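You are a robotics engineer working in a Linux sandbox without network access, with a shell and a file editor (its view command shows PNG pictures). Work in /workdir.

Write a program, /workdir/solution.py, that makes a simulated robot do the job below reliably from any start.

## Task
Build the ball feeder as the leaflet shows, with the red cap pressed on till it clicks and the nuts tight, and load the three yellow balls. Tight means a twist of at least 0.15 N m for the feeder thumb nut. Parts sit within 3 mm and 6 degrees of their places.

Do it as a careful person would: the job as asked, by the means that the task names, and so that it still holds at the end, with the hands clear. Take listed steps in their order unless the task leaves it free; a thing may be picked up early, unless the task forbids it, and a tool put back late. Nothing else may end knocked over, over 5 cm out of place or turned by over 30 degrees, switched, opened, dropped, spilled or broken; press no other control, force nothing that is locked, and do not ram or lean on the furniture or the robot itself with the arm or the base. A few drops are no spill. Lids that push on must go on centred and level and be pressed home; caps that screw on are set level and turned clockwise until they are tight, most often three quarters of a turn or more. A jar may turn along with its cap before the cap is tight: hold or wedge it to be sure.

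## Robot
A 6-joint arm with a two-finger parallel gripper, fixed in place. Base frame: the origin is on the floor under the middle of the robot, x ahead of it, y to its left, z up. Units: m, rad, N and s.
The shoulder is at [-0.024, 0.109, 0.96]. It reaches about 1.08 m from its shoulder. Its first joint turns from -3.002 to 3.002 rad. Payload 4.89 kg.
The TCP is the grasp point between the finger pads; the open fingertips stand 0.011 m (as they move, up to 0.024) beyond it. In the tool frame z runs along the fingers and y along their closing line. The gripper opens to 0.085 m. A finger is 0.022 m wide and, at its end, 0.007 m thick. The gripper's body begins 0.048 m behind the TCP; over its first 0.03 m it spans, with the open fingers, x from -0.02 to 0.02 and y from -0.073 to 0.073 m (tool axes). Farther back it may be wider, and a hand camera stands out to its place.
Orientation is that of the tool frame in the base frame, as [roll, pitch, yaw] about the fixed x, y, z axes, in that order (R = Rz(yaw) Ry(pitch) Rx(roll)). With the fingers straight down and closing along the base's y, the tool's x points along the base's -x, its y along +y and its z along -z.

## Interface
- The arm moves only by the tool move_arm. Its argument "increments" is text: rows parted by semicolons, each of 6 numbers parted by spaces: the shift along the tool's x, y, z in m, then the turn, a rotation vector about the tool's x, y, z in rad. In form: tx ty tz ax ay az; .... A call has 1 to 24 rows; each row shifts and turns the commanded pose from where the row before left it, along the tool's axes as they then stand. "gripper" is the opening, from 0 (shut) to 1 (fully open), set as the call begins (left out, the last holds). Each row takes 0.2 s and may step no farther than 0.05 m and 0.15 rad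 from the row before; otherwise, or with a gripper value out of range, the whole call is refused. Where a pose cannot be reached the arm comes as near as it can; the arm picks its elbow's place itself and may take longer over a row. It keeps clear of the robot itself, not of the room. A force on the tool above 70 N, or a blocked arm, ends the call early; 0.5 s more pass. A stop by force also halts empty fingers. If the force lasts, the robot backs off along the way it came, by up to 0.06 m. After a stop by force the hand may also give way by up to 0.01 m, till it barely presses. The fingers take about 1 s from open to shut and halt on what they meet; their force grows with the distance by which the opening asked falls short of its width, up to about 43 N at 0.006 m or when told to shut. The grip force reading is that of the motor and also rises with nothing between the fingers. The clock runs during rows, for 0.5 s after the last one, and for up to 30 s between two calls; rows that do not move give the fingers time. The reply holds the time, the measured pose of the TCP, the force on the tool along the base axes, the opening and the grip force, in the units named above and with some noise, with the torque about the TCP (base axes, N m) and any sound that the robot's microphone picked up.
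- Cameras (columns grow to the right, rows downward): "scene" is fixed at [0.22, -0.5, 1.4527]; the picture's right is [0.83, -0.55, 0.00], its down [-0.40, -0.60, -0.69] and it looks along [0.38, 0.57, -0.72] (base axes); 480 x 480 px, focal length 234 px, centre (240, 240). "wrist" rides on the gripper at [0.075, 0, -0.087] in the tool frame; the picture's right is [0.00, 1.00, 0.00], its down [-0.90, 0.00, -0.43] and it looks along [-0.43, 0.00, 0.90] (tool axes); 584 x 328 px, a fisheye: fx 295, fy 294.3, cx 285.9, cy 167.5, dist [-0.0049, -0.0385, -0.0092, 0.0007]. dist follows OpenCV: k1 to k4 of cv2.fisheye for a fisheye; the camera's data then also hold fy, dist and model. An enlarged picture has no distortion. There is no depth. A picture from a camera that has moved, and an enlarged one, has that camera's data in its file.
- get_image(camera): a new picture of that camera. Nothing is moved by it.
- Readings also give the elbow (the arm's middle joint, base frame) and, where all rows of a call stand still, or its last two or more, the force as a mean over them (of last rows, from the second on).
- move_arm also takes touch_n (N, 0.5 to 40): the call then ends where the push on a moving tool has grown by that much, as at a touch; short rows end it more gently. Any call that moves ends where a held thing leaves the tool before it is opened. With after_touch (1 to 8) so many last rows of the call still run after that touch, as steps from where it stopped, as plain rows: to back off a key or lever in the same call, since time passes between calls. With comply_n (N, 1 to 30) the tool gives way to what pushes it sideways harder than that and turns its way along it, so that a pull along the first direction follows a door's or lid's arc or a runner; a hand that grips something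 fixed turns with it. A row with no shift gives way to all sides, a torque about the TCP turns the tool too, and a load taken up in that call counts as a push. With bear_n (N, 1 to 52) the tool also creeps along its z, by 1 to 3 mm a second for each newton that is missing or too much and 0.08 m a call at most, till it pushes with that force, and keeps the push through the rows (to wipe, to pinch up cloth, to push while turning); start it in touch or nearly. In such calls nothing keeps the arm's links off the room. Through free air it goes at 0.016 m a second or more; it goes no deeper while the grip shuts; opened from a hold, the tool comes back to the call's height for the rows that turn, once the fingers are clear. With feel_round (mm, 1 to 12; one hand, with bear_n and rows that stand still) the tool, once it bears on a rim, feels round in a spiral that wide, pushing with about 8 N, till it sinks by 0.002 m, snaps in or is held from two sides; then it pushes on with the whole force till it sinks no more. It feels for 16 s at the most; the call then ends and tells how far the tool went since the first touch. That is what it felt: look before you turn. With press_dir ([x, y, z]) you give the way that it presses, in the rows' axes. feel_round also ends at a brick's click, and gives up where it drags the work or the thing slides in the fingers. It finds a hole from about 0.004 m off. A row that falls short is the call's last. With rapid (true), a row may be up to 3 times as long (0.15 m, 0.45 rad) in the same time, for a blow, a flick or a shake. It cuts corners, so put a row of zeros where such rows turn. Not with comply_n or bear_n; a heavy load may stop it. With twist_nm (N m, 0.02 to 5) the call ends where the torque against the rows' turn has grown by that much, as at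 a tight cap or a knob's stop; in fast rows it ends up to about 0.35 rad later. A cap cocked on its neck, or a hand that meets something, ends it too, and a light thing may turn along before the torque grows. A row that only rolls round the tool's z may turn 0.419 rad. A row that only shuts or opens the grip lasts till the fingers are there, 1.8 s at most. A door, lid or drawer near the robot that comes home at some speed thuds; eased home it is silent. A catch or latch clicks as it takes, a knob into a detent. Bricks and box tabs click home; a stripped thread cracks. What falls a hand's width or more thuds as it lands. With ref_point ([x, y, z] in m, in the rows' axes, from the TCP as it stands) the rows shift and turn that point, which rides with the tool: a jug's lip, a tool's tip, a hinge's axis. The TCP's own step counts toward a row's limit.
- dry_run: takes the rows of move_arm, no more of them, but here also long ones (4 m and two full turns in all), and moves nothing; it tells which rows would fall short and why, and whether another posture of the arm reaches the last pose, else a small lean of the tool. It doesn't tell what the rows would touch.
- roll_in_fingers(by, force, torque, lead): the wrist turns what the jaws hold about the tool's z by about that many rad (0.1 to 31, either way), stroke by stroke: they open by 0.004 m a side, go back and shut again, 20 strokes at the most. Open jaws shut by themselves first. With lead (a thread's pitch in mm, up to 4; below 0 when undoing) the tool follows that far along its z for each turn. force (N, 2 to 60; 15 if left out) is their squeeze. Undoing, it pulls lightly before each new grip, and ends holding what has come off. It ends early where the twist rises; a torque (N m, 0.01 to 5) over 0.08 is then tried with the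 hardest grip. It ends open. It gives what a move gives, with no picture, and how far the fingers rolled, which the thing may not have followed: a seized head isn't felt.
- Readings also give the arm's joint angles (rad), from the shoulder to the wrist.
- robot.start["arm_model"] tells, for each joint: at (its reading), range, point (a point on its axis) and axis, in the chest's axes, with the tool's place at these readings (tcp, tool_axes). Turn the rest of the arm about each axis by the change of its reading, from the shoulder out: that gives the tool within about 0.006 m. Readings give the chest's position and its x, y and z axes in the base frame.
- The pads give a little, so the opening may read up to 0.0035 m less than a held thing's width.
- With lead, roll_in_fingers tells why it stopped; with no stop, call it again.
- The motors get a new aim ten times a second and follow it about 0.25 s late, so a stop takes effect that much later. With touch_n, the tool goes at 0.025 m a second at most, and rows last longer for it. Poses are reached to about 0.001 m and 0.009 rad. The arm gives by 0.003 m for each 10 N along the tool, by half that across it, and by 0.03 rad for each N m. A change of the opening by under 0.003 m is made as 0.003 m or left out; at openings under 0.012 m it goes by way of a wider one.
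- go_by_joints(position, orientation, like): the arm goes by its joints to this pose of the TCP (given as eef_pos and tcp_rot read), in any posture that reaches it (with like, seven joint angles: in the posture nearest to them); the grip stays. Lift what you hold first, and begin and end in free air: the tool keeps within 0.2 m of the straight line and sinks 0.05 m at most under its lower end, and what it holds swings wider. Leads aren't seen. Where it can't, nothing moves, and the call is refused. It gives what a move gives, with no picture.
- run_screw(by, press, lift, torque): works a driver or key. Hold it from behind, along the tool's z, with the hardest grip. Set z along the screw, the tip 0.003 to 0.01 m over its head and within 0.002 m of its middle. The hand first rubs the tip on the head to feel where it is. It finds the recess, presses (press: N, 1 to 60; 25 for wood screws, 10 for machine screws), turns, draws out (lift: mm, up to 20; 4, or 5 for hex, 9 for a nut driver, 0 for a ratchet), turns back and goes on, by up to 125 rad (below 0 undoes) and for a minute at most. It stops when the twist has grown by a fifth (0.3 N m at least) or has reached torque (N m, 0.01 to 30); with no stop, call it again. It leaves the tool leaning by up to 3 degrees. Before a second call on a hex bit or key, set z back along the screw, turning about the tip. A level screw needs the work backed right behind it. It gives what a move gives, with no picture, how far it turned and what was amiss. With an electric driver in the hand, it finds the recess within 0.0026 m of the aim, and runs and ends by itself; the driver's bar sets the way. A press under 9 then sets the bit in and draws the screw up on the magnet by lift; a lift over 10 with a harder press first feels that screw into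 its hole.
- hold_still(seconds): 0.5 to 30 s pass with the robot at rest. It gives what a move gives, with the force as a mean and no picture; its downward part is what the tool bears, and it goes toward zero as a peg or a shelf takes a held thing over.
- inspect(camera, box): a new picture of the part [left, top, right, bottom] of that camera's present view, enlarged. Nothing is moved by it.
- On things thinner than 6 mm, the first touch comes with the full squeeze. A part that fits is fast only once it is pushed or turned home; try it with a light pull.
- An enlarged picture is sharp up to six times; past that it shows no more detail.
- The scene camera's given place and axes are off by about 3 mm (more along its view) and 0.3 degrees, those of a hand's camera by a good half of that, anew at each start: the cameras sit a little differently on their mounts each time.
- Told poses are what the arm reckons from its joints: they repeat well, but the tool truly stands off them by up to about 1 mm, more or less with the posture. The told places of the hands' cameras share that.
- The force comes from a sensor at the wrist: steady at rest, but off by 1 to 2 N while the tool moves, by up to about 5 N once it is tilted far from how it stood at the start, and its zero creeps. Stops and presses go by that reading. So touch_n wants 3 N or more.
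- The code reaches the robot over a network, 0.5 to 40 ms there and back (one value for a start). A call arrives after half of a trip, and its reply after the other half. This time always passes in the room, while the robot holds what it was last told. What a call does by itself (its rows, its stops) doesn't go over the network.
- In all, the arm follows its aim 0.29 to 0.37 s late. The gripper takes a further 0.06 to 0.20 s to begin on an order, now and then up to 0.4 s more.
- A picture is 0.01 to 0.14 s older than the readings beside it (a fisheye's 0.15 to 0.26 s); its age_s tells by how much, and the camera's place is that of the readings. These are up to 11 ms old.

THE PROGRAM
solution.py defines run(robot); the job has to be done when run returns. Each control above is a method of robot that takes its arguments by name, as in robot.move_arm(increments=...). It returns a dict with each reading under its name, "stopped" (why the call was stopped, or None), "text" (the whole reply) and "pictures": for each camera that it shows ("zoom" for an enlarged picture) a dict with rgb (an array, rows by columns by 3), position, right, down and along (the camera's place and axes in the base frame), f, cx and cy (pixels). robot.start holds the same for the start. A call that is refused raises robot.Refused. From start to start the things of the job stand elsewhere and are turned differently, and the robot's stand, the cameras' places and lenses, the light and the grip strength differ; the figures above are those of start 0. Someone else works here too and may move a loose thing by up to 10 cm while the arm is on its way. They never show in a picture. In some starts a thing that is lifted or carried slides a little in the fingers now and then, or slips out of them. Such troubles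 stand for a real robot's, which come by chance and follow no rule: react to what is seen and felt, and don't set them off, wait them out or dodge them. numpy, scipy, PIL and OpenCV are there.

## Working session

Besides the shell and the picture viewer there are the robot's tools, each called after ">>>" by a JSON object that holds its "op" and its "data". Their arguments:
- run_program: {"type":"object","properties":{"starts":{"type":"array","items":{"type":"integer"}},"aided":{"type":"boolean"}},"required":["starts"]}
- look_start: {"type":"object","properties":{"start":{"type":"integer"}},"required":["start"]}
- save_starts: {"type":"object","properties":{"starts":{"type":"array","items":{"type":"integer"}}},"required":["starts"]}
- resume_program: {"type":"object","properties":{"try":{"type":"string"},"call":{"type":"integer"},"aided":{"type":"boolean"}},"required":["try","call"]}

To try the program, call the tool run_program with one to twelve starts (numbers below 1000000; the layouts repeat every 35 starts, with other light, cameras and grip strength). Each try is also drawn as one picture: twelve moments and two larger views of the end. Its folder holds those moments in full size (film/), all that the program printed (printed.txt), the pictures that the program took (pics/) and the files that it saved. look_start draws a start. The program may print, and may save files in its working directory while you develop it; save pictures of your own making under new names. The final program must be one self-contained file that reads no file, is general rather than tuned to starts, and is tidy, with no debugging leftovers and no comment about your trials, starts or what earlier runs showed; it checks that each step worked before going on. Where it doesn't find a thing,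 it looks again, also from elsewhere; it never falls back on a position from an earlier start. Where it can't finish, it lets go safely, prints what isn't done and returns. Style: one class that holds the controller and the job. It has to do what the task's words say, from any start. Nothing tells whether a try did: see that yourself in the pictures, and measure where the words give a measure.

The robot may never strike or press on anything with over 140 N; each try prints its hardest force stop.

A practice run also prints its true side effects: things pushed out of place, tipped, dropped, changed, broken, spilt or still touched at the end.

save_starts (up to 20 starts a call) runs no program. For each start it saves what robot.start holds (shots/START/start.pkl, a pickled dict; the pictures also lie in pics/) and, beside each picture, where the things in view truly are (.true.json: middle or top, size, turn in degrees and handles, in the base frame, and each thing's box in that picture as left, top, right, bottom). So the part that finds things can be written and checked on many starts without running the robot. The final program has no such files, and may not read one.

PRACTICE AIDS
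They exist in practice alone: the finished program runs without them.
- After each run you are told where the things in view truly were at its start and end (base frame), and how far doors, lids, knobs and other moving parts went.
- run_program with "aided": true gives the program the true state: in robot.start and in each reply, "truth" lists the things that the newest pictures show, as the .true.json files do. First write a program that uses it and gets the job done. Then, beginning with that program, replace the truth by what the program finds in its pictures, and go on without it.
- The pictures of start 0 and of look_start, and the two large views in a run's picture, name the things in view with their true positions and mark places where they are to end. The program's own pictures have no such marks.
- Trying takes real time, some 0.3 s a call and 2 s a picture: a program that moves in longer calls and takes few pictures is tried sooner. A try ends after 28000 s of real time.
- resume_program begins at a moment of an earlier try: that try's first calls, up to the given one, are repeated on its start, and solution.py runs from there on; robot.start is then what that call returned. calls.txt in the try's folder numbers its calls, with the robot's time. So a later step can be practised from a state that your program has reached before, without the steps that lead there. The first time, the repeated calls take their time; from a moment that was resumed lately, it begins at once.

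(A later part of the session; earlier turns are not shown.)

```bash
cd /workdir && cat src/d_world.py
```

```text
    # ------------------------------------------------------------------ looking around

    def held_thing(self):
        return self.held and Record(part=self.held.part, pose=self.tool @ self.held.pose)

    def picture(self, points, margin=1.15):
        """An enlarged picture of the hand camera that frames these points."""
        lens = self.lens
        local = apply(inverse(self.tool @ self.eye), points)
        angle = np.arctan2(norm(local[:, :2], axis=1), local[:, 2])
        bent = angle * (1 + sum(k * angle ** (2 * n + 2) for n, k in enumerate(lens['dist'])))
        pixels = unit(local[:, :2]) * bent[:, None] * lens['f'] + [lens['cx'], lens['cy']]
        size = np.array(lens['rgb'].shape[1::-1], float)
        low, high = np.clip([pixels.min(0), pixels.max(0)], 0, size)
        half = float(np.clip((high - low).max() / 2 * margin, 55, size[1] / 2))
        centre = np.clip((low + high) / 2, half, size - half)
        reply = self.robot.inspect(camera='wrist', box=[round(float(v), 1) for v in (*centre - half, *centre + half)])
        zoom = reply['pictures']['zoom']
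        return self.view_of(zoom, min(1.0, norm(local.mean(0)) / zoom['f'] / (0.2 * MM)))

    def picture_of(self, *things):
        return self.picture(np.vstack([apply(t.pose, t.part.cloud) for t in things]), 1.25)

    def aim(self, point, distance, slant=0.0, swing=0.0, subject=None, inward=0.22):
        """Takes the open hand to where its camera sees the point from this distance; tells whether it could.

        The line of sight runs inward toward the fingers and is slanted to the side by the slant; the hand
        is turned from its heading by the swing. Places are preferred from which nothing hides the subject.
        """
        points = self.obstacles()
        others = [t for t in self.built + self.loose if subject and t is not subject and norm(self.middle(t) - point) < 0.2]
        heading = self.coordinates(self.tool)[5] + swing
        sight = np.array([-math.sin(inward), 0.0, math.cos(inward)])
        outward = np.cross(unit((point - self.shoulder) * [1, 1, 0]), UP)
        options = [(abs(yaw) * 0.3 + lean * 2 + more * 12, yaw, lean, more, side)
                   for yaw in np.arange(-6, 7) * 0.5 for lean in (0, 0.12, 0.25, 0.4, 0.6)
                   for more in (0, 0.05, 0.1, 0.18) for side in ((1, -1) if slant else (0,))]
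        best = Record(cost=math.inf)
        for cost, yaw, lean, more, side in sorted(options):
            attitude = turn(*outward * lean) @ turn(z=heading + yaw) @ turn(x=side * slant) @ DOWN
            pose = placed(attitude, point - attitude[:3, :3] @ (sight * (distance + more) + self.eye[:3, 3]))
            if cost < best.cost and self.reachable(pose) and self.gap(pose, 0.085, points) > 0.025:
                for other in others:
                    cost += 5 * self.hides(other.part, other.pose, apply(subject.pose, subject.part.cloud[::3]),
                                           (pose @ self.eye)[:3, 3]).mean()
                best = min(best, Record(cost=cost, pose=pose), key=lambda option: option.cost)
        if best.cost < math.inf:
            self.travel(best.pose, 0.085)
        return best.cost < math.inf

    def survey(self, point, distance, **how):
        """A view of the bench around the point, as wide as it gets clear of the fingers."""
        self.aim(point, distance, **how)
        band = [(-math.sin(a), 0.0, math.cos(a)) for a in (-0.11, 0.52)]
        return self.picture(apply(self.tool, self.eye[:3, 3] + np.array(band)), 1.0)

    def scan(self, point, distance=0.4):
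        """Looks at the bench around the point and brings the map of it up to date."""
        view = self.survey(np.r_[point[:2], self.bench + 0.02], distance)
        wanted = {step.name for step in STEPS[len(self.built) - 1:]} | {'ball ring'}
        found = self.spot(view, sorted(wanted))
        self.loose = [t for t in self.loose if self.visible(view, apply(t.pose, t.part.cloud), self.built).mean() < 0.9]
        for thing in self.loose:
            thing.view = None
        for thing in found:
            twins = [t for t in self.loose if t.part is thing.part
                     and norm(self.middle(t) - self.middle(thing)) < max(0.014, t.part.radius)]
            if not twins or thing.shown > 0.8:
                self.loose = [t for t in self.loose if not any(t is twin for twin in twins)] + [thing]
        self.map_clutter(view)
        self.map_boards(view)
        return view

    def map_clutter(self, view):
        """Notes what the view shows besides wood and known parts.

        Paper stands tall, unless it is the robot's own stand showing beyond the bench's edge; the rest is low.
        """
        scale = self.coarse_scale(view)
        foreign, paper, light = (self.coarse(layer, scale) for layer in (view.foreign, view.colours['paper'], view.light))
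        sure = self.built + [t for t in self.loose if t.score > 2.75]
        known = cv2.dilate(self.cover(view, sure, scale, light.shape), np.ones((7, 7), np.uint8)) > 0
        rest = ndimage.binary_opening((foreign > 0.5) & ~known, np.ones((4, 4)))
        blobs, count = ndimage.label(rest)
        tall = np.r_[False, ndimage.sum(paper, blobs, range(1, count + 1)) > 500][blobs]
        feet = np.c_[self.clutter[:, :2], np.full(len(self.clutter), self.bench)]
        kept = [self.clutter[~self.in_frame(view, feet, 8)]]
        for mask, height, every in ((tall, 0.24, 5), (rest & ~tall, 0.03, 3)):
            for contour in cv2.findContours(mask.astype(np.uint8), cv2.RETR_EXTERNAL, cv2.CHAIN_APPROX_NONE)[0]:
                kept.append(self.on_plane(view, contour[::every, 0] / scale, self.bench) * [1, 1, 0] + height * UP)
        ring = np.hypot(*np.mgrid[-5:6, -5:6]).round() == 5
        glint = cv2.blur(light, (2, 2)) - ndimage.percentile_filter(light, 85, footprint=ring)
        pegs = np.argwhere((glint > 0.17) & (glint == ndimage.maximum_filter(glint, 7)) & ~known & ~rest)[:, ::-1]
        for top in self.on_plane(view, pegs / scale, self.bench + 0.022):
            kept.append(top * [1, 1, 0] + MM * np.array([(3, 0, 23), (-3, 0, 23), (0, 3, 23), (0, -3, 23)]))
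        clutter = np.vstack(kept)
        near = norm(clutter[:, :2] - self.shoulder[:2], axis=1) < norm((self.middle(self.built[0]) - self.shoulder)[:2]) - 0.1
        clutter[near, 2] = np.minimum(clutter[near, 2], 0.03)
        self.clutter = clutter

    def map_boards(self, view):
        """Notes a strip of board behind each straight edge between light wood and dark."""
        scale = self.coarse_scale(view)
        light = self.coarse(view.light, scale)
        wood = ndimage.binary_erosion(self.coarse(view.foreign, scale) < 0.5)
        edges = cv2.Canny(np.uint8(np.clip(170 + 100 * light, 0, 255)), 25, 45) * wood
        lines = cv2.HoughLinesP(edges, 1, math.pi / 360, 20, minLineLength=25, maxLineGap=30)
        self.boards = []
        for ends in [] if lines is None else lines.reshape(-1, 2, 2):
            along = np.linspace(*ends, int(norm(ends[1] - ends[0])))
            across = unit(ends[1] - ends[0])[::-1] * [1, -1]
            sides = along + np.array([-9, -3, 3, 9])[:, None, None] * across
            tones = self.sample(light, sides)
            rise = np.where(self.sample(np.float32(wood), sides).min(0) > 0.5, tones[2:] - tones[:2], np.nan)
            rise = np.where(rise[0] * rise[1] > 0, np.minimum(*abs(rise)) * np.sign(rise[0]), 0 * rise[0])
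            sign = np.sign(np.nansum(rise))
            good = np.flatnonzero(ndimage.binary_opening(sign * rise > 0.17, np.ones(3)))
            if len(good) > max(15, 0.5 * np.isfinite(rise).sum()):
                pixels = np.array([along[good[0]], along[good[-1]], along[good[0]] - sign * 9 * across])
                first, last, inner = self.on_plane(view, (pixels + 0.5) / scale - 0.5, self.bench + BOARD)[:, :2]
                inward = unit(last - first)[::-1] * [1, -1]
                self.boards.append((first, np.array([last - first, 0.05 * inward * np.sign(inward @ (inner - first))])))

    def ground(self, points):
        """The height of the bench, the base plate or, where it was scanned last, a board under each point."""
        heights = np.full(len(points), self.bench)
        for corner, sides in self.boards:
            local = (points[:, :2] - corner) @ unit(sides).T
            heights[((local > -1.5 * MM) & (local < norm(sides, axis=1) + 1.5 * MM)).all(1)] = self.bench + BOARD
        heights[(abs(apply(inverse(self.built[0].pose), points)[:, :2]) < (0.097, 0.09)).all(1)] = self.bench + 0.012
        return heights

    def find_base(self):
        """Finds the base, with all that is built on it, and where the camera sits on its mount."""
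        built = self.built or [Record(part=self.parts['base'], pose=np.eye(4))]
        stations = [self.middle(built[0])] * bool(self.built)
        stations += [np.r_[self.shoulder[:2] + r * np.array([math.cos(a), math.sin(a)]), self.bench]
                     for r in (0.62, 0.8, 0.45) for a in (0.25, -0.15, 0.65, -0.55, 1.05)]
        for _ in range(len(stations)):
            view = self.survey(stations.pop(0), 0.6)
            scale = self.coarse_scale(view)
            paint = self.coarse(view.colours['grey'], scale)
            best = Record(score=1.1, group=None)
            for guess in self.guesses(view, built[0].part, paint, scale):
                group = [Record(part=t.part, pose=guess.pose @ inverse(built[0].pose) @ t.pose) for t in built]
                score = guess.merit + self.fit(group, [view], [0.01, 0.01, 0.01, 0.005, 0.005, 0.1], (12, 9, 6, 4, 2.5, 2))
                best = max(best, Record(score=score, group=group), key=lambda option: option.score)
            if best.group:
                self.built = best.group
                if self.measure_base():
                    return
        raise RuntimeError('the base is nowhere to be seen')

    def measure_base(self):
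        """Fits the base and the camera's mount to views from several sides; tells whether they fit."""
        views = []
        for slant, swing in ((0, 0), (0.5, 0), (0, 2.1), (0.5, 0), (0, 2.1)):
            self.aim(self.middle(self.built[0]) + 0.03 * UP, 0.36, slant, swing)
            views.append(self.picture(apply(self.built[0].pose, self.built[0].part.cloud), 1.05))
            share = self.fit(self.built, views, [0.01, 0.01, 0.01, 0.005, 0.005, 0.05], (20, 12, 7, 4, 2.5, 2),
                             calibrate=len(views) > 1)
            if share < 0.4:
                return False
        self.bench = self.built[0].pose[2, 3]
        return True

    def search(self, name):
        """Scans the bench, from the base outward, until a part of this name turns up."""
        self.strays.add(name)
        for distance in (0.55, 0.42):
            for x, y in ((0, -0.28), (0, 0.28), (0, 0), (0.17, -0.28), (-0.17, -0.28), (0.17, 0.28), (-0.17, 0.28),
                         (-0.17, 0), (0.17, 0), (0, -0.55), (0, 0.55), (0.17, -0.55), (0.17, 0.55)):
                self.scan(self.middle(self.built[0]) + [x, y, 0], distance)
                if any(t.part.name == name and not self.doubted(t) for t in self.loose):
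                    return
            self.doubts = []
        if not any(t.part.name == name for t in self.loose):
            raise RuntimeError(f'no {name} is to be seen')

    def doubted(self, thing):
        return sum(name == thing.part.name and norm(place - self.middle(thing)) < 0.015 for name, place in self.doubts)

    def find(self, name, near=None):
        """Looks at the likeliest loose part of this name afresh, from two sides, and returns it."""
        def likeliest():
            options = [t for t in self.loose if t.part.name == name]
            if near is not None:
                return min(options, key=lambda t: norm(self.middle(t) - near), default=None)
            return max(options, default=None,
                       key=lambda t: t.score - self.doubted(t) + 0.3 * (tilt_of(t.pose) < 0.3))

        for _ in range(6):
            thing = likeliest()
            if thing is None or self.doubted(thing) > 1:
                self.search(name)
                thing = likeliest()
            place = self.middle(thing)
            first = self.scan(place)
            thing = min((t for t in self.loose if t.part.name == name and t.view is first),
                        key=lambda t: norm(self.middle(t) - place) + 0.2 * self.doubted(t), default=None)
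            if thing is None or not self.aim(self.middle(thing), 0.27, 0.5, self.endwise(thing), thing):
                self.doubts.append((name, place))
                continue
            second = self.picture(self.middle(thing) + thing.part.size / 2 * np.vstack([np.eye(3), -np.eye(3)]), 1.4)
            if self.triangulate(thing, (first, second)):
                thing.score = max(thing.score, 3.0)
                mask = self.cover(first, [thing], self.coarse_scale(first), thing.mask.shape)
                self.loose = [t for t in self.loose if t is thing or t.view is not first or mask[t.mask > 0].mean() < 0.5]
                self.map_clutter(first)
                return thing
            self.doubts.append((name, self.middle(thing)))
        raise RuntimeError(f'no {name} could be made out')

    def endwise(self, thing):
        """The swing of the hand after which a slanted view shows an end of a lying part whose ends differ."""
        x, y, z = thing.pose[:3, 2]
        if abs(z) > 0.7 or thing.part.reversible:
            return 0.0
        return math.remainder(math.atan2(-x, y) - self.coordinates(self.tool)[5], math.pi)

    def outlined(self, thing, views):
        """The few poses of a spotted part, at any slant, at which its silhouette best matches both views."""
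        part, middle, play = thing.part, self.middle(thing), 12
        if part.folds:
            attitudes = [turn(*tilt * np.array([math.cos(a), math.sin(a)])) @ rival for rival in thing.rivals
                         for tilt in (0, 0.3) for a in np.arange(0, 6 if tilt else 1) * math.tau / 6]
        else:
            tilts = np.radians(range(0, 1 if 'ball' in part.name else 91 if part.reversible else 181, 15))
            attitudes = [turn(z=a) @ turn(y=tilt) for tilt in tilts
                         for a in np.linspace(0, math.tau, 1 + round(27 * math.sin(tilt)), endpoint=False)]
        scales = [self.coarse_scale(view) for view in views]
        colour = 'black' if part.inlays else part.colour
        paints = [self.coarse(view.colours[colour], scale) for view, scale in zip(views, scales)]
        options = []
        for attitude in attitudes:
            trial = Record(part=part, pose=placed(attitude, middle) @ shift(*-part.centre), merit=0.0)
            planes, eyes = [], [self.camera(view)[:3, 3] for view in views]
            for view, scale, paint, eye in zip(views, scales, paints, eyes):
                kernel, corner = self.stencil(view, trial, scale, part.inlays)
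                window = cv2.warpAffine(paint, np.c_[np.eye(2), play - corner], np.add(kernel.shape[::-1], 2 * play))
                _, merit, _, at = cv2.minMaxLoc(cv2.matchTemplate(window, kernel, cv2.TM_CCORR))
                ray = unit(self.on_plane(view, self.project(view, middle) + (np.array(at) - play) / scale, middle[2]) - eye)
                planes.append(np.eye(3) - np.outer(ray, ray))
                trial.merit += merit
            point = np.linalg.solve(sum(planes), sum(plane @ eye for plane, eye in zip(planes, eyes)))
            trial.merit -= 60 * norm(planes[0] @ (point - eyes[0]))
            trial.pose = shift(*point - middle) @ trial.pose
            options.append(trial)
        chosen = []
        for trial in sorted(options, key=lambda option: -option.merit):
            changes = [inverse(pose) @ trial.pose for pose in chosen]
            if len(chosen) < 10 and all((norm(turn_of(c)) if part.folds else tilt_of(c)) > 0.28 for c in changes):
                chosen.append(trial.pose)
        return chosen

    def triangulate(self, thing, views):
        """Settles a spotted part's stance and pose from two views; tells whether it is what it seemed."""
        part = thing.part
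        sights = [unit(self.middle(thing) - self.camera(view)[:3, 3]) for view in views]
        poses = self.outlined(thing, views)
        depths = np.arange(-0.03, 0.016, 0.001)
        for rival in thing.rivals:
            clouds = apply(rival, part.cloud) + depths[:, None, None] * sights[0]
            match = self.sample(views[1].colours[part.colour], self.project(views[1], clouds)).mean(1)
            poses.append(shift(*np.average(depths, weights=np.maximum(match - match.max() + 0.03, 0)) * sights[0]) @ rival)
        best = self.best_fit(part, poses, views)
        if not part.reversible and not part.folds:
            best = self.best_fit(part, [best.pose, self.upended(part, best.pose)], views, best)
        thing.pose, thing.likeness = best.pose, best.score
        for level in (0.0, BOARD):
            if abs(best.foot - level) < 0.003 and abs(math.sin(2 * tilt_of(best.pose))) < 0.01:
                thing.pose = shift(*sum(sights) * (level - best.foot) / sum(sights)[2]) @ best.pose
        blend = np.mean([self.blends_in(view, thing) for view in views])
        return best.score - 3 * max(0.0, blend - 0.12) > (1.9 if best.foot < 0.025 else 2.25)

    def best_fit(self, part, poses, views, *rivals):
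        """Fits the part to the views from each pose, as it is and at rest, and returns the one most like them."""
        options = []
        for pose in poses:
            free = Record(part=part, pose=pose, score=0.0)
            self.fit([free], views, [0.004] * 3 + [0.25] * 3, (14, 9, 6, 4, 2.5, 2), behind=self.built)
            options.append(free)
            for rest in (0, math.pi / 2, math.pi):
                if abs(tilt_of(free.pose) - rest) < 0.16:
                    options.append(Record(part=part, pose=self.levelled(free, rest), score=0.2 if part.size < 0.03 else 0.05))
                    spin = 0.2 if rest == math.pi / 2 and part.folds else 1e-4
                    self.fit(options[-1:], views, [0.004] * 3 + [spin, spin, 0.2], (4, 2.5, 2), behind=self.built)
        for option in options:
            option.foot = apply(option.pose, part.skin)[:, 2].min() - part.pitch / 2 - self.bench
            option.score += (np.mean([self.likeness(view, option, self.built) for view in views])
                             + 0.04 * (tilt_of(option.pose) < 0.4) - 100 * max(0.0, -option.foot - 0.002))
        return max(*options, *rivals, key=lambda option: option.score)

    @staticmethod
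    def upended(part, pose):
        return pose @ shift(z=part.height) @ turn(y=math.pi)

    def levelled(self, thing, tilt):
        """The thing's pose, turned about its middle to exactly this tilt."""
        hinge = unit(np.cross(UP, thing.pose[:3, 2]))
        attitude = turn(*hinge * (tilt - tilt_of(thing.pose))) @ thing.pose
        return placed(attitude, self.middle(thing)) @ shift(*-thing.part.centre)
```

```bash
cd /workdir && sed -n 1,270p src/e_job.py
```

```text
    # ------------------------------------------------------------------ planning a grip

    def holds(self, part, lying):
        """Poses of the tool on a part, relative to its grip's site, each with the width between the fingers, the
        line that the pads bear on and a cost.

        Leaning fingers may take a round part off centre, and one that lies can also be taken by its two faces.
        """
        site, band, width, _ = GRIPS[part.name]
        site, width = site[2] * MM, width * MM
        line = (np.arange(band[0] + 0.25, band[1], 0.5)[:, None] * MM - site) * UP
        for lean in np.radians(LEANS):
            attitude = DOWN @ turn(y=lean)
            tip = 0.011 * (UP + attitude[:3, 2])
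            corners = tip[2] + 0.011 * np.array([1, -1]) * attitude[2, 0]
            if abs(lean) < math.pi / 2:
                tip[2] -= min(0.0, corners.min())
            else:
                tip[2] -= max(0.0, site + corners.max() - part.height + 1.5 * MM)
            way, span = (UP, 0.021) if lying else (np.array([np.sign(attitude[0, 2]), 0, 0]), 0.009)
            for off in np.arange(0, span, 0.002) if 0.5 < abs(lean) < 2.6 and not part.folds else (0.0,):
                yield placed(attitude, tip - off * way) @ shift(z=-self.fingertip(width)), width, line, 10 * off
        if lying and not part.folds and part.height < 0.07:
            for roll in (math.pi / 2, -math.pi / 2):
                across = shift(z=part.height / 2 - site) @ turn(y=math.pi / 2) @ turn(z=roll)
                yield across @ shift(z=0.006 - self.fingertip(part.height)), part.height, apply(across, ACROSS), 0.3

    def grips(self, thing):
        """Ways to take the thing from above: each with the thing's pose, spun if it is round, and the tool's on it."""
        part, pose = thing.part, thing.pose
        site, _, _, headings = GRIPS[part.name]
        if part.name == 'ball':
            pose = shift(*self.middle(thing) - part.centre)
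        elif not part.folds and 0.02 < tilt_of(pose) < 3.12:
            pose = pose @ turn(z=math.atan2(pose[2, 1], pose[2, 0]))
        ends = [pose] + [self.upended(part, pose)] * part.reversible
        holds = list(self.holds(part, abs(pose[2, 2]) < 0.7))
        for end in (end for end in ends if end[2, 2] > -0.3 or not part.reversible):
            for heading, (hold, width, line, cost) in itertools.product(np.radians(headings), holds):
                spin, frame = turn(z=heading), shift(*np.array(site) * MM)
                spun, frame = (end, frame @ spin) if part.folds else (end @ spin, frame)
                if (spun @ frame @ hold)[2, 2] < -0.55:
                    yield Record(pose=spun, tool=frame @ hold, width=width, line=apply(frame, line), cost=cost,
                                 give=0.0045)

    def pinches(self, thing):
        """Rough grips from any side, in which a small thing turns until it sits between the fingers."""
        middle, body = self.middle(thing), apply(thing.pose, thing.part.skin)
        line = apply(inverse(thing.pose), middle + ACROSS)
        for heading, lean in itertools.product(np.radians(ANY), np.radians(LEANS[:13])):
            tool = placed(turn(z=heading) @ DOWN @ turn(y=lean), middle)
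            width = np.ptp(body @ tool[:3, 1])
            if width < 0.07:
                tool = inverse(thing.pose) @ tool @ shift(z=0.008 - self.fingertip(width))
                yield Record(pose=thing.pose, tool=tool, width=width, line=line, cost=10 * width, give=width - 0.01)

    def firmness(self, grip, tool):
        """How well the pads bear on the part with the tool at this pose, from 0 to 1."""
        x, _, z = apply(inverse(tool) @ grip.pose, grip.line).T
        return min(1.0, ((abs(x) < 0.0105) & (z < self.fingertip(grip.width))).sum() / min(len(x), 20))

    def strain(self, tool, width, play, points):
        """What it costs to come down to this pose of the tool and leave it; infinite if it can't be done."""
        way = [tool, tool @ shift(z=-0.03), self.raised(tool @ shift(z=-0.03), 0.06)]
        high = self.raised(tool, max(0.0, self.bench + 0.24 - tool[2, 3]))
        gap = min(self.gap(tool, width, points, play=play), 0.03)
        if gap < 1.5 * MM or not all(self.reachable(pose) for pose in way + [high]):
            return math.inf
        gap = min(gap, *(self.gap(pose, width + play, points) for pose in way[1:]))
        if gap < 1.5 * MM:
            return math.inf
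        return 3 * max(0.0, 1 - gap / 0.008) ** 2 + 0.3 * (1 - gap / 0.03) + 0.05 * abs(self.wrist(tool)[1])

    def takes(self, thing, grips, snug=False):
        """Those of the grips that can be made on the thing where it lies, the easiest first.

        If snug, the fingers may also open less and come down off centre, to get into a tight place.
        """
        middle = self.middle(thing)
        points = self.obstacles(without=thing, near=middle)
        own = apply(thing.pose, thing.part.cloud)
        floor = apply(thing.pose, thing.part.skin)[:, 2].min() - thing.part.pitch / 2
        if floor > self.bench + 0.05:
            floor = points[(norm(points[:, :2] - middle[:2], axis=1) < 0.008) & (points[:, 2] < middle[2]), 2].max(initial=floor)
        heading = self.coordinates(self.tool)[5]
        styles = [(0.0, JAW_PLAY, 0.0)] + [(aside, 0.0055, 1 + 100 * abs(aside)) for aside in (0, 0.006, -0.006)] * snug
        found = []
        for grip, (aside, play, cost) in itertools.product(grips, styles):
            take = grip.pose @ grip.tool @ shift(x=aside)
            slant = tilt_of(take @ DOWN)
            if cost and slant > 0.65:
                continue
            soles = apply(take, np.array([(x * high[0], side * y, high[2]) for low, high in self.hand(grip.width, play)[:3]
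                                          for x in (-1, -0.5, 0, 0.5, 1) for y in (low[1], high[1]) for side in (1, -1)]))
            lift = max(0.0, (np.maximum(self.ground(soles), floor) + 1.5 * MM - soles[:, 2]).max())
            take = self.raised(take, lift)
            firmness = self.firmness(grip, take)
            if (firmness < 0.45 or self.lowest(take, grip.width + play) < self.bench + MM
                    or self.gap(take, grip.width + play, own) < 0.5 * MM):
                continue
            cost += (grip.cost + self.strain(take, grip.width, play, points) + 2 * slant ** 2 + slant + 20 * lift
                     + 3 * (1 - firmness) + 0.03 * abs(self.coordinates(take)[5] - heading))
            if cost < math.inf:
                found.append(Record(**{**vars(grip), 'tool': inverse(grip.pose) @ take, 'play': play, 'cost': cost}))
        return sorted(found, key=lambda grip: grip.cost)

    def plan(self, thing, grips, targets, steepest=1.0):
        """The best of the grips to take the thing to one of the target poses, or None."""
        points = self.obstacles(without=thing, near=targets[0][:3, 3])
        targets = np.array(targets)
        floors = [apply(target, thing.part.cloud)[:, 2].min() + MM / 2 for target in targets]
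        askew = abs(np.sin(2 * np.arccos(np.clip(targets[:, 2, 2], -1, 1))))
        best, strains = Record(cost=math.inf), {}
        for grip in grips:
            puts = targets @ grip.tool
            slants = np.arccos(np.clip(-puts[:, 2, 2], -1, 1))
            costs = grip.cost + 2 * slants ** 2 + askew / 2
            for k in np.flatnonzero((costs < best.cost) & (slants <= steepest)):
                key = tuple(puts[k].round(3).ravel())
                if key not in strains:
                    clear = self.lowest(puts[k], grip.width + JAW_PLAY) > floors[k]
                    strains[key] = self.strain(puts[k], grip.width, JAW_PLAY, points) if clear else math.inf
                if costs[k] + strains[key] < best.cost:
                    swing = abs(self.coordinates(puts[k])[5] - self.coordinates(grip.pose @ grip.tool)[5])
                    best = min(best, Record(cost=costs[k] + strains[key] + 0.03 * swing, grip=grip, target=targets[k]),
                               key=lambda option: option.cost)
        return best if best.cost < math.inf else None

    # ------------------------------------------------------------------ taking and letting go

    def confirm(self, thing):
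        """Trims the thing's pose in a picture from close by; raises if it doesn't show there.

        Where that has happened before and the thing was plainly found again, the close view is merely a poor one.
        """
        view, seen = self.picture_of(thing), Record(part=thing.part, pose=thing.pose)
        self.fit([seen], [view], [0.002, 0.002, 2e-5, 1e-3, 1e-3, 0.03], behind=self.built)
        if self.likeness(view, seen, self.built) > thing.part.proof and norm(self.middle(seen) - self.middle(thing)) < 0.004:
            thing.pose = seen.pose
        elif not self.doubted(thing) or thing.likeness < thing.part.proof + 0.6:
            self.doubts.append((thing.part.name, self.middle(thing)))
            raise RuntimeError(f'the {thing.part.name} does not show where it was')

    def take(self, thing, grip):
        """Grips the thing and lifts it."""
        name, jaws = thing.part.name, grip.width + grip.play
        thing.pose = grip.pose
        depth = self.fingertip(grip.width) - apply(inverse(grip.tool), thing.part.cloud)[:, 2].min()
        back = shift(z=-depth - 0.015)
        self.travel(thing.pose @ grip.tool @ back, jaws, wary=0.05)
        self.confirm(thing)
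        grip.pose, goal = thing.pose, thing.pose @ grip.tool
        if norm((goal @ back - self.order)[:3, 3]) > MM:
            self.move(goal @ back)
        self.align(goal @ back, self.fingertip(grip.width) * UP, 0.8 * MM)
        self.move(goal @ shift(z=-0.014), *self.between(goal @ shift(z=-0.014), goal, 0.0025), stride=0.005, touch_n=4)
        if (inverse(self.tool) @ goal)[2, 3] > 0.003:
            if self.firmness(grip, self.tool @ shift(z=-MM)) < 0.45:
                self.note_bump()
                self.move(goal @ back, stride=0.01)
                raise RuntimeError(f'a finger met something beside the {name}')
            self.move(self.order @ shift(z=-MM))
        self.set_jaws(grip.width - BALL_SQUEEZE if name == 'ball' else 0)
        if not -grip.give < self.opening - grip.width < 0.003:
            self.set_jaws(jaws)
            self.move(goal @ back, stride=0.01)
            raise RuntimeError(f'the fingers did not close on the {name}')
        self.loose = [t for t in self.loose if t is not thing]
        self.held = Record(part=thing.part, pose=inverse(self.tool) @ thing.pose, width=grip.width,
                           origin=thing.pose, taken=self.order)
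        self.bumps = self.bumps[:0]
        self.visited.append(self.middle(thing)[:2])
        self.move(self.raised(self.order, 0.025), stride=0.006)
        self.rise()
        self.look_in_hand()

    def look_in_hand(self, wary=False):
        """Finds how the part sits in the fingers now; tells whether it could be made out.

        One picture tells little of distance, so the part is first taken to be where it was, then to have
        slid up or down, and only then to have swung as well.
        """
        view = self.picture_of(self.held_thing())
        start, view.held = view.held, None
        if start.part.name == 'ball':
            return self.painted(view, start) > 0.4 or self.lose()
        axes = turn(z=math.atan2(-self.tool[0, 1], self.tool[1, 1]))
        pads = self.tool @ shift(z=self.fingertip(self.held.width) - 0.008)
        slides = np.arange(-0.003, apply(start.pose, start.part.cloud)[:, 2].max() - pads[2, 3] + 0.008, 0.003)
        swings = [side * angle for angle in (0.04, 0.12, 0.2, 0.3, 0.42, 0.55, 0.7, 0.9) for side in (1, -1)]
        tight, loose = [1e-4, 7e-4, 2.5e-4, 0.003, 0.003, 0.03], [0.002, 7e-4, 0.002, 0.005, 0.1, 0.03]
        best = Record(score=-1)
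        for doubt, slack, changes in ((0.0, loose if wary else tight, [(0, 0)]), (0.1, tight, itertools.product(slides, [0])),
                                      (0.25, loose, itertools.product(slides[1::2], swings))):
            for slide, swing in changes:
                trial = Record(part=start.part, pose=self.raised(pads @ turn(y=swing) @ inverse(pads) @ start.pose, -slide))
                share = self.fit([trial], [view], slack, axes=axes)
                shown = [self.in_frame(view, apply(t.pose, t.part.cloud)).mean() for t in (start, trial)]
                trial.likeness = self.likeness(view, trial) - max(0.0, shown[0] - shown[1])
                trial.score = trial.likeness + share / 2 - doubt - abs(swing) / 2
                best = max(best, trial, key=lambda option: option.score)
            if best.score > 2.4:
                break
        if best.likeness > start.part.proof:
            self.held.pose = inverse(self.tool) @ best.pose
        return best.likeness > start.part.proof

    def let_go(self):
        """Opens the fingers a little and draws them back from the part, and up clear of the feeder."""
        held, self.held = self.held, None
        depth = self.fingertip(held.width) - apply(held.pose, held.part.cloud)[:, 2].min()
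        self.set_jaws(held.width + JAW_PLAY)
        back = self.order @ shift(z=-depth - 0.015)
        self.move(back, self.raised(back, max(0.0, self.bench + 0.15 - self.lowest(back, self.opening))), stride=0.015, settle=2)

    def lower(self, goal, beyond, feel=True, force=7):
        """Takes the held part straight down to the goal, and beyond it till it bears, feeling round where it catches.

        Tells how far it stays above the goal.
        """
        left, spirals = math.inf, 2 * feel
        home = 0.0015 if self.held.part.size > 0.11 else 0.003      # a plate that hangs on one rod is nearly down
        for _ in range(8):
            heights = [self.order[2, 3] - goal[2, 3]]
            while heights[-1] > -beyond or len(heights) < 2:
                heights.append(heights[-1] - (0.005 if 0.009 < heights[-1] < heights[0] - 0.02 else 0.0016))
            self.move(*[self.raised(goal, height) for height in heights[1:]], touch_n=force)
            before, left = left, self.tool[2, 3] - goal[2, 3]
            if left < home or before - left < 0.001 and not spirals:
                break
            if before - left < 0.001:
                self.send([np.zeros(6)] * 2, bear_n=6, feel_round=3, press_dir=(-self.tool[2, :3]).round(4).tolist())
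                self.order, spirals = self.tool, spirals - 1
                goal = placed(goal, np.r_[self.tool[:2, 3], goal[2, 3]])
        return left

    def set_down(self, pose, feel=False):
        """Puts the held part down on the bench, at this pose or on whatever is under it."""
        self.travel(self.raised(pose, 0.05) @ inverse(self.held.pose))
        before = self.held.pose
        self.look_in_hand()
        goal = pose @ inverse(self.held.pose)
        if not self.reachable(goal):
            goal = pose @ inverse(before)
        self.move(self.raised(goal, 0.03), stride=0.005, touch_n=4)
        self.align(self.raised(goal, 0.03), self.held.pose[:3, 3], 0.8 * MM)
        self.lower(goal, 0.004, feel, 4)
        thing = self.held_thing()
        self.let_go()
        thing.score, thing.view = 3.0, None
        self.loose.append(thing)
        return thing

    # ------------------------------------------------------------------ parts that lie awkwardly

    def free_spot(self, near):
        """A point on the bench with plain, empty wood all round it."""
        known = np.array([self.middle(t)[:2] for t in self.built[:1] + [t for t in self.loose if t.score > 2.9]] + self.visited)
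        spread = cv2.convexHull(np.float32(known))
        options = []
        for place in self.visited[5:6] + [near, known.mean(0)]:
            view = self.scan(place, 0.55)
            scale = self.coarse_scale(view)
            light, foreign = self.coarse(view.light, scale), self.coarse(view.foreign, scale)
            rough = ndimage.maximum_filter(ndimage.gaussian_gradient_magnitude(light, 1.5) * 25 + foreign, 41,
                                           mode='constant', cval=9)
            points = self.obstacles()
            for row, column in np.argwhere(rough[::8, ::8] < 1) * 8:
                spot = self.on_plane(view, np.array([column, row]) / scale, self.bench)
```

```bash
cd /workdir && sed -n 270,520p src/e_job.py
```

```text
                spot = self.on_plane(view, np.array([column, row]) / scale, self.bench)
                if cv2.pointPolygonTest(spread, tuple(spot[:2]), True) > -0.02:
                    room = (norm(points[:, :2] - spot[:2], axis=1) - 0.6 * (points[:, 2] - self.bench)).min()
                    far = max(0.0, abs(norm((spot - self.shoulder)[:2]) - 0.6) - 0.1)
                    options.append((rough[row, column] + 12 * max(0.0, 0.09 - room) + 5 * far, tuple(spot)))
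            if min(options, default=[9])[0] < 0.6:
                break
        if not options:
            raise RuntimeError('there is no free place on the bench')
        return np.array(min(options)[1])

    def plan_move(self, thing, spot):
        """A plan that stands the thing up at the spot, or else lays it on its side or its head there, or None.

        A squat part may be let go at a slant, from which it drops into the stance by itself. A part that is
        laid down gets a new heading, and not away from the arm, which could not reach round it to stand it up.
        """
        part, grips = thing.part, self.takes(thing, self.grips(thing), snug=True)
        slants = (0.0, 0.35, -0.35) if part.height < 2 * part.radius and not part.folds else (0.0,)
        for tilts in [(0.0,)] if part.folds else [(0.0,), (math.pi / 2, -math.pi / 2), (math.pi,)]:
            targets = [placed(turn(z=a) @ turn(y=tilt + slant), spot) @ shift(*-part.centre)
                       for slant in slants for tilt in tilts for a in np.radians(ANY)]
            targets = [pose for pose in targets if abs(pose[2, 2]) > 0.7 or (
                pose[:2, 2] @ (spot - self.shoulder)[:2] < 0.1 and pose[:3, 2] @ thing.pose[:3, 2] < 0.6)]
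            plan = self.plan(thing, grips, [self.grounded(part, pose) for pose in targets])
            if plan:
                return plan
        targets = [self.grounded(part, placed(turn(z=a) @ thing.pose, spot)) for a in np.radians(ANY)]
        return self.plan(thing, self.takes(thing, self.pinches(thing), snug=True), targets)

    def grounded(self, part, pose):
        """The part's pose, raised or lowered till it touches the bench."""
        return self.raised(pose, self.bench - apply(pose, part.skin)[:, 2].min())

    def blocker(self, thing, spot):
        """The loose part that keeps the fingers from moving the thing to the spot, or None."""
        loose, self.loose = self.loose, [t for t in self.loose if t.part.name not in GRIPS]
        plan = self.plan_move(thing, spot)
        self.loose = loose
        if plan:
            take, width = plan.grip.pose @ plan.grip.tool, plan.grip.width + plan.grip.play
            return min((t for t in loose if t is not thing and t.part.name in GRIPS), default=None,
                       key=lambda t: self.gap(take, width, apply(t.pose, t.part.cloud)))

    def make_ready(self, thing):
        """Makes a thing easier to take: moves it, or what hems it in, to a free spot. Tells where it is then."""
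        name, place = thing.part.name, self.middle(thing)
        spot = self.free_spot(place)
        for depth in range(3):
            thing = self.find(thing.part.name, self.middle(thing))
            plan = self.plan_move(thing, spot)
            if plan:
                self.take(thing, plan.grip)
                moved = self.set_down(plan.target)
                return place if depth else self.middle(moved)
            thing = self.blocker(thing, spot)
            if not thing:
                break
        self.doubts.append((name, place))
        raise RuntimeError(f'the fingers can not get at the {name}')

    # ------------------------------------------------------------------ the steps of the leaflet

    def seat(self, step):
        """The pose in which the step's part belongs, centred on what carries it."""
        base = self.built[0].pose
        seat = base @ step.seat
        if step.on != 'base':
            carrier = next(t for t in self.built if t.part.name == step.on)
            yaw = math.remainder(turn_of(inverse(base) @ carrier.pose)[2], math.pi / 2) if carrier.part.folds else 0
            top = apply(carrier.pose, carrier.part.height * UP)
            seat = placed(seat @ turn(z=yaw), np.r_[top[:2], seat[2, 3]])
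        return seat

    def check_base(self):
        """Follows the base in a picture from where the hand is; raises if it is no longer about there."""
        view = self.picture_of(*self.built)
        group = [Record(part=t.part, pose=t.pose) for t in self.built]
        if self.fit(group, [view], [0.002, 0.002, 0.0002, 1e-4, 1e-4, 0.02], (12, 7, 4, 2.5, 2)) < 0.4:
            self.base_lost = True
            raise RuntimeError('the base is no longer where it was')
        self.built = group

    def fetch(self, step):
        """Takes the step's part in a grip that can put it on its seat; returns its turn about the seat's axis."""
        part = self.parts[step.name]
        spins = [turn(z=a) for a in np.arange(0, math.tau - 0.01, math.tau / (part.folds or 24))]
        place = None
        for _ in range(5):
            thing = self.find(step.name, place)
            seat = self.raised(self.seat(step), step.drop)
            plan = self.plan(thing, self.takes(thing, self.grips(thing)), [seat @ spin for spin in spins], step.steepest)
            if plan:
                self.take(thing, plan.grip)
                return inverse(seat) @ plan.target
            place = self.make_ready(thing)
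        raise RuntimeError(f'the {step.name} can not be taken the right way')

    def insert(self, step, spin):
        """Brings the held part down onto its seat."""
        above = max(step.lead_in + 0.012, self.bench + 0.15 - self.seat(step)[2, 3])
        for attempt in range(4):
            self.travel(self.raised(self.seat(step) @ spin, above) @ inverse(self.held.pose))
            self.delivered = step.name != 'nut'
            if not self.look_in_hand(wary=attempt % 2):
                raise RuntimeError(f'the {step.name} has turned in the fingers')
            self.check_base()
            goal = self.seat(step) @ spin @ inverse(self.held.pose)
            if not self.reachable(goal) or step.name == 'nut' and tilt_of(goal @ DOWN) > 0.05:
                raise RuntimeError(f'the {step.name} has turned in the fingers')
            start = self.raised(goal, step.lead_in + 0.004)
            if self.move(self.raised(goal, above), start, stride=0.005, touch_n=5):
                self.align(start, self.held.pose[:3, 3])
                if step.name == 'nut':
                    if self.lower(self.raised(goal, NUT_RUN), 0.005, force=4) < 0.003 and self.screw(goal):
                        return
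                elif -0.004 < self.lower(self.raised(goal, step.drop), 0.005 * (not step.drop)) < 0.003:
                    return
            self.move(placed(self.order, np.r_[self.order[:2, 3], goal[2, 3] + above]), stride=0.008)
        raise RuntimeError(f'the {step.name} does not go onto its seat')

    def screw(self, goal):
        """Runs the held nut down its thread; tells whether it came tight on its seat, else takes it off again."""
        held, self.held = self.held, None
        rolled, run = 0.0, NUT_RUN / MM * math.tau
        for _ in range(8):
            if self.tool[2, 3] < goal[2, 3] - MM:
                self.move(self.raised(self.order, 0.003), settle=2)
            turns = (self.tool[2, 3] - goal[2, 3]) / MM + 1.5
            torque = NUT_TORQUE if rolled < 1.3 * run else 0.8 * NUT_TORQUE       # weak fingers slip on a tight nut
            self.note(self.robot.roll_in_fingers(by=min(31.0, turns * math.tau), lead=1.0, torque=torque, force=15))
            self.order, rolled = self.tool, rolled + abs(self.reply.get('fingers rolled', 0))
            if 'torque asked' in (self.reply['stopped'] or ''):
                if rolled > 0.85 * run or self.tool[2, 3] < goal[2, 3] + 0.0033:
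                    self.held = held
                    return True
                break
        for _ in range(3):
            if self.opening > held.width + 0.003:
                self.note(self.robot.roll_in_fingers(by=-min(31.0, rolled + 6), lead=-1.0, force=15))
        self.order = self.tool
        self.set_jaws(0)
        self.held = held
        return False

    def seated(self, step):
        """Looks whether the step's part sits on its seat; returns it as it sits, or None."""
        thing = Record(part=self.parts[step.name], pose=self.seat(step))
        slack = [0.002, 0.002, 0.0002, 0.005, 0.005, 0.04]
        for slant in (0.0, 0.0) if step.name == 'ball' else (None, 0.3, 0.7):
            if slant is not None:
                self.aim(self.middle(thing), 0.25, slant, 0.5, thing, inward=0.22 * bool(slant))
            trial = Record(part=thing.part, pose=thing.pose)
            view = self.picture_of(trial)
            share = self.fit([trial], [view], slack, behind=self.built)
            if step.name == 'ball':
                below = Record(part=thing.part, pose=self.raised(thing.pose, -thing.part.height))
                shows = self.painted(view, trial, self.built) > 0.65 and (
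                    self.built[-1].part.name != 'ball' or share > self.fit([below], [view], slack, behind=self.built[:-1]))
            else:
                shows = share > 0.3 and self.likeness(view, trial, self.built) > thing.part.proof + 0.1
            if shows and norm(self.middle(trial) - self.middle(thing)) < 0.004:
                return trial

    def press_home(self, step):
        """Presses on the seated cap with the shut fingertips until it clicks."""
        top = apply(self.seat(step), self.parts[step.name].height * UP)
        goal = self.pose_at(np.r_[top + self.fingertip(0) * UP, 0, 0, self.coordinates(self.tool)[5]])
        self.travel(self.raised(goal, 0.03), 0.0)
        self.move(self.raised(goal, 0.003), stride=0.01)
        home = False
        for depth in np.arange(0.009, 0.024, 0.003):
            self.move(self.raised(goal, -depth), stride=0.002, settle=2)
            home = 'snap' in self.sounds or 'click' in self.sounds
            if home or self.reply['force'][2] > 36:
                home = home or self.tool[2, 3] < goal[2, 3] + MM
                break
        self.move(self.raised(goal, 0.04), stride=0.008, settle=2, gripper=0.4)
        if not home:
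            raise RuntimeError('the cap does not click')

    def fit_part(self, step):
        """Does one step of the leaflet."""
        if not (self.delivered and self.seated(step)):
            self.sounds, self.delivered = '', False
            self.insert(step, self.fetch(step))
            self.delivered = True
            self.let_go()
        if step.name == 'cap':
            self.press_home(step)
        thing = self.seated(step)
        if not thing:
            raise RuntimeError(f'the {step.name} is not to be seen on its seat')
        self.built.append(thing)
        self.delivered = False

    def recover(self):
        """After a mishap: gets clear, puts back what the hand still holds and finds the base again if need be."""
        self.rise()
        if self.held:
            pose, self.delivered = self.held.origin, False
            if tilt_of(inverse(self.held.taken) @ pose @ inverse(self.held.pose)) > 0.2:
                pose = self.grounded(self.held.part, self.held.taken @ self.held.pose)
            self.set_down(pose, feel=True)
        if self.base_lost:
            self.find_base()
            self.base_lost = False

    def build(self):
        """Works through the steps, and tries each again after a mishap."""
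        mishaps = 0
        while len(self.built) <= len(STEPS):
            try:
                if mishaps:
                    self.recover()
                self.fit_part(STEPS[len(self.built) - 1])
                mishaps = 0
            except (RuntimeError, self.robot.Refused) as mishap:
                mishaps += 1
                if mishaps > 7:
                    raise
                print(f'Trying again: {mishap}.')

    def run(self):
        try:
            self.move(self.raised(self.order, max(0.0, self.bench + 0.35 - self.tool[2, 3])))
            self.find_base()
            for y in (-0.28, 0.0, 0.28):
                self.scan(self.middle(self.built[0]) + [0.02, y, 0], 0.6)
            self.build()
            print('The feeder is built and loaded.')
        except (RuntimeError, self.robot.Refused) as mishap:
            left = ', '.join(step.name for step in STEPS[max(0, len(self.built) - 1):])
            print(f'Giving up: {mishap}. Not fitted: {left}.')
            self.base_lost = False
            with contextlib.suppress(RuntimeError, self.robot.Refused):
                self.recover()


def run(robot):
    FeederJob(robot).run()
```

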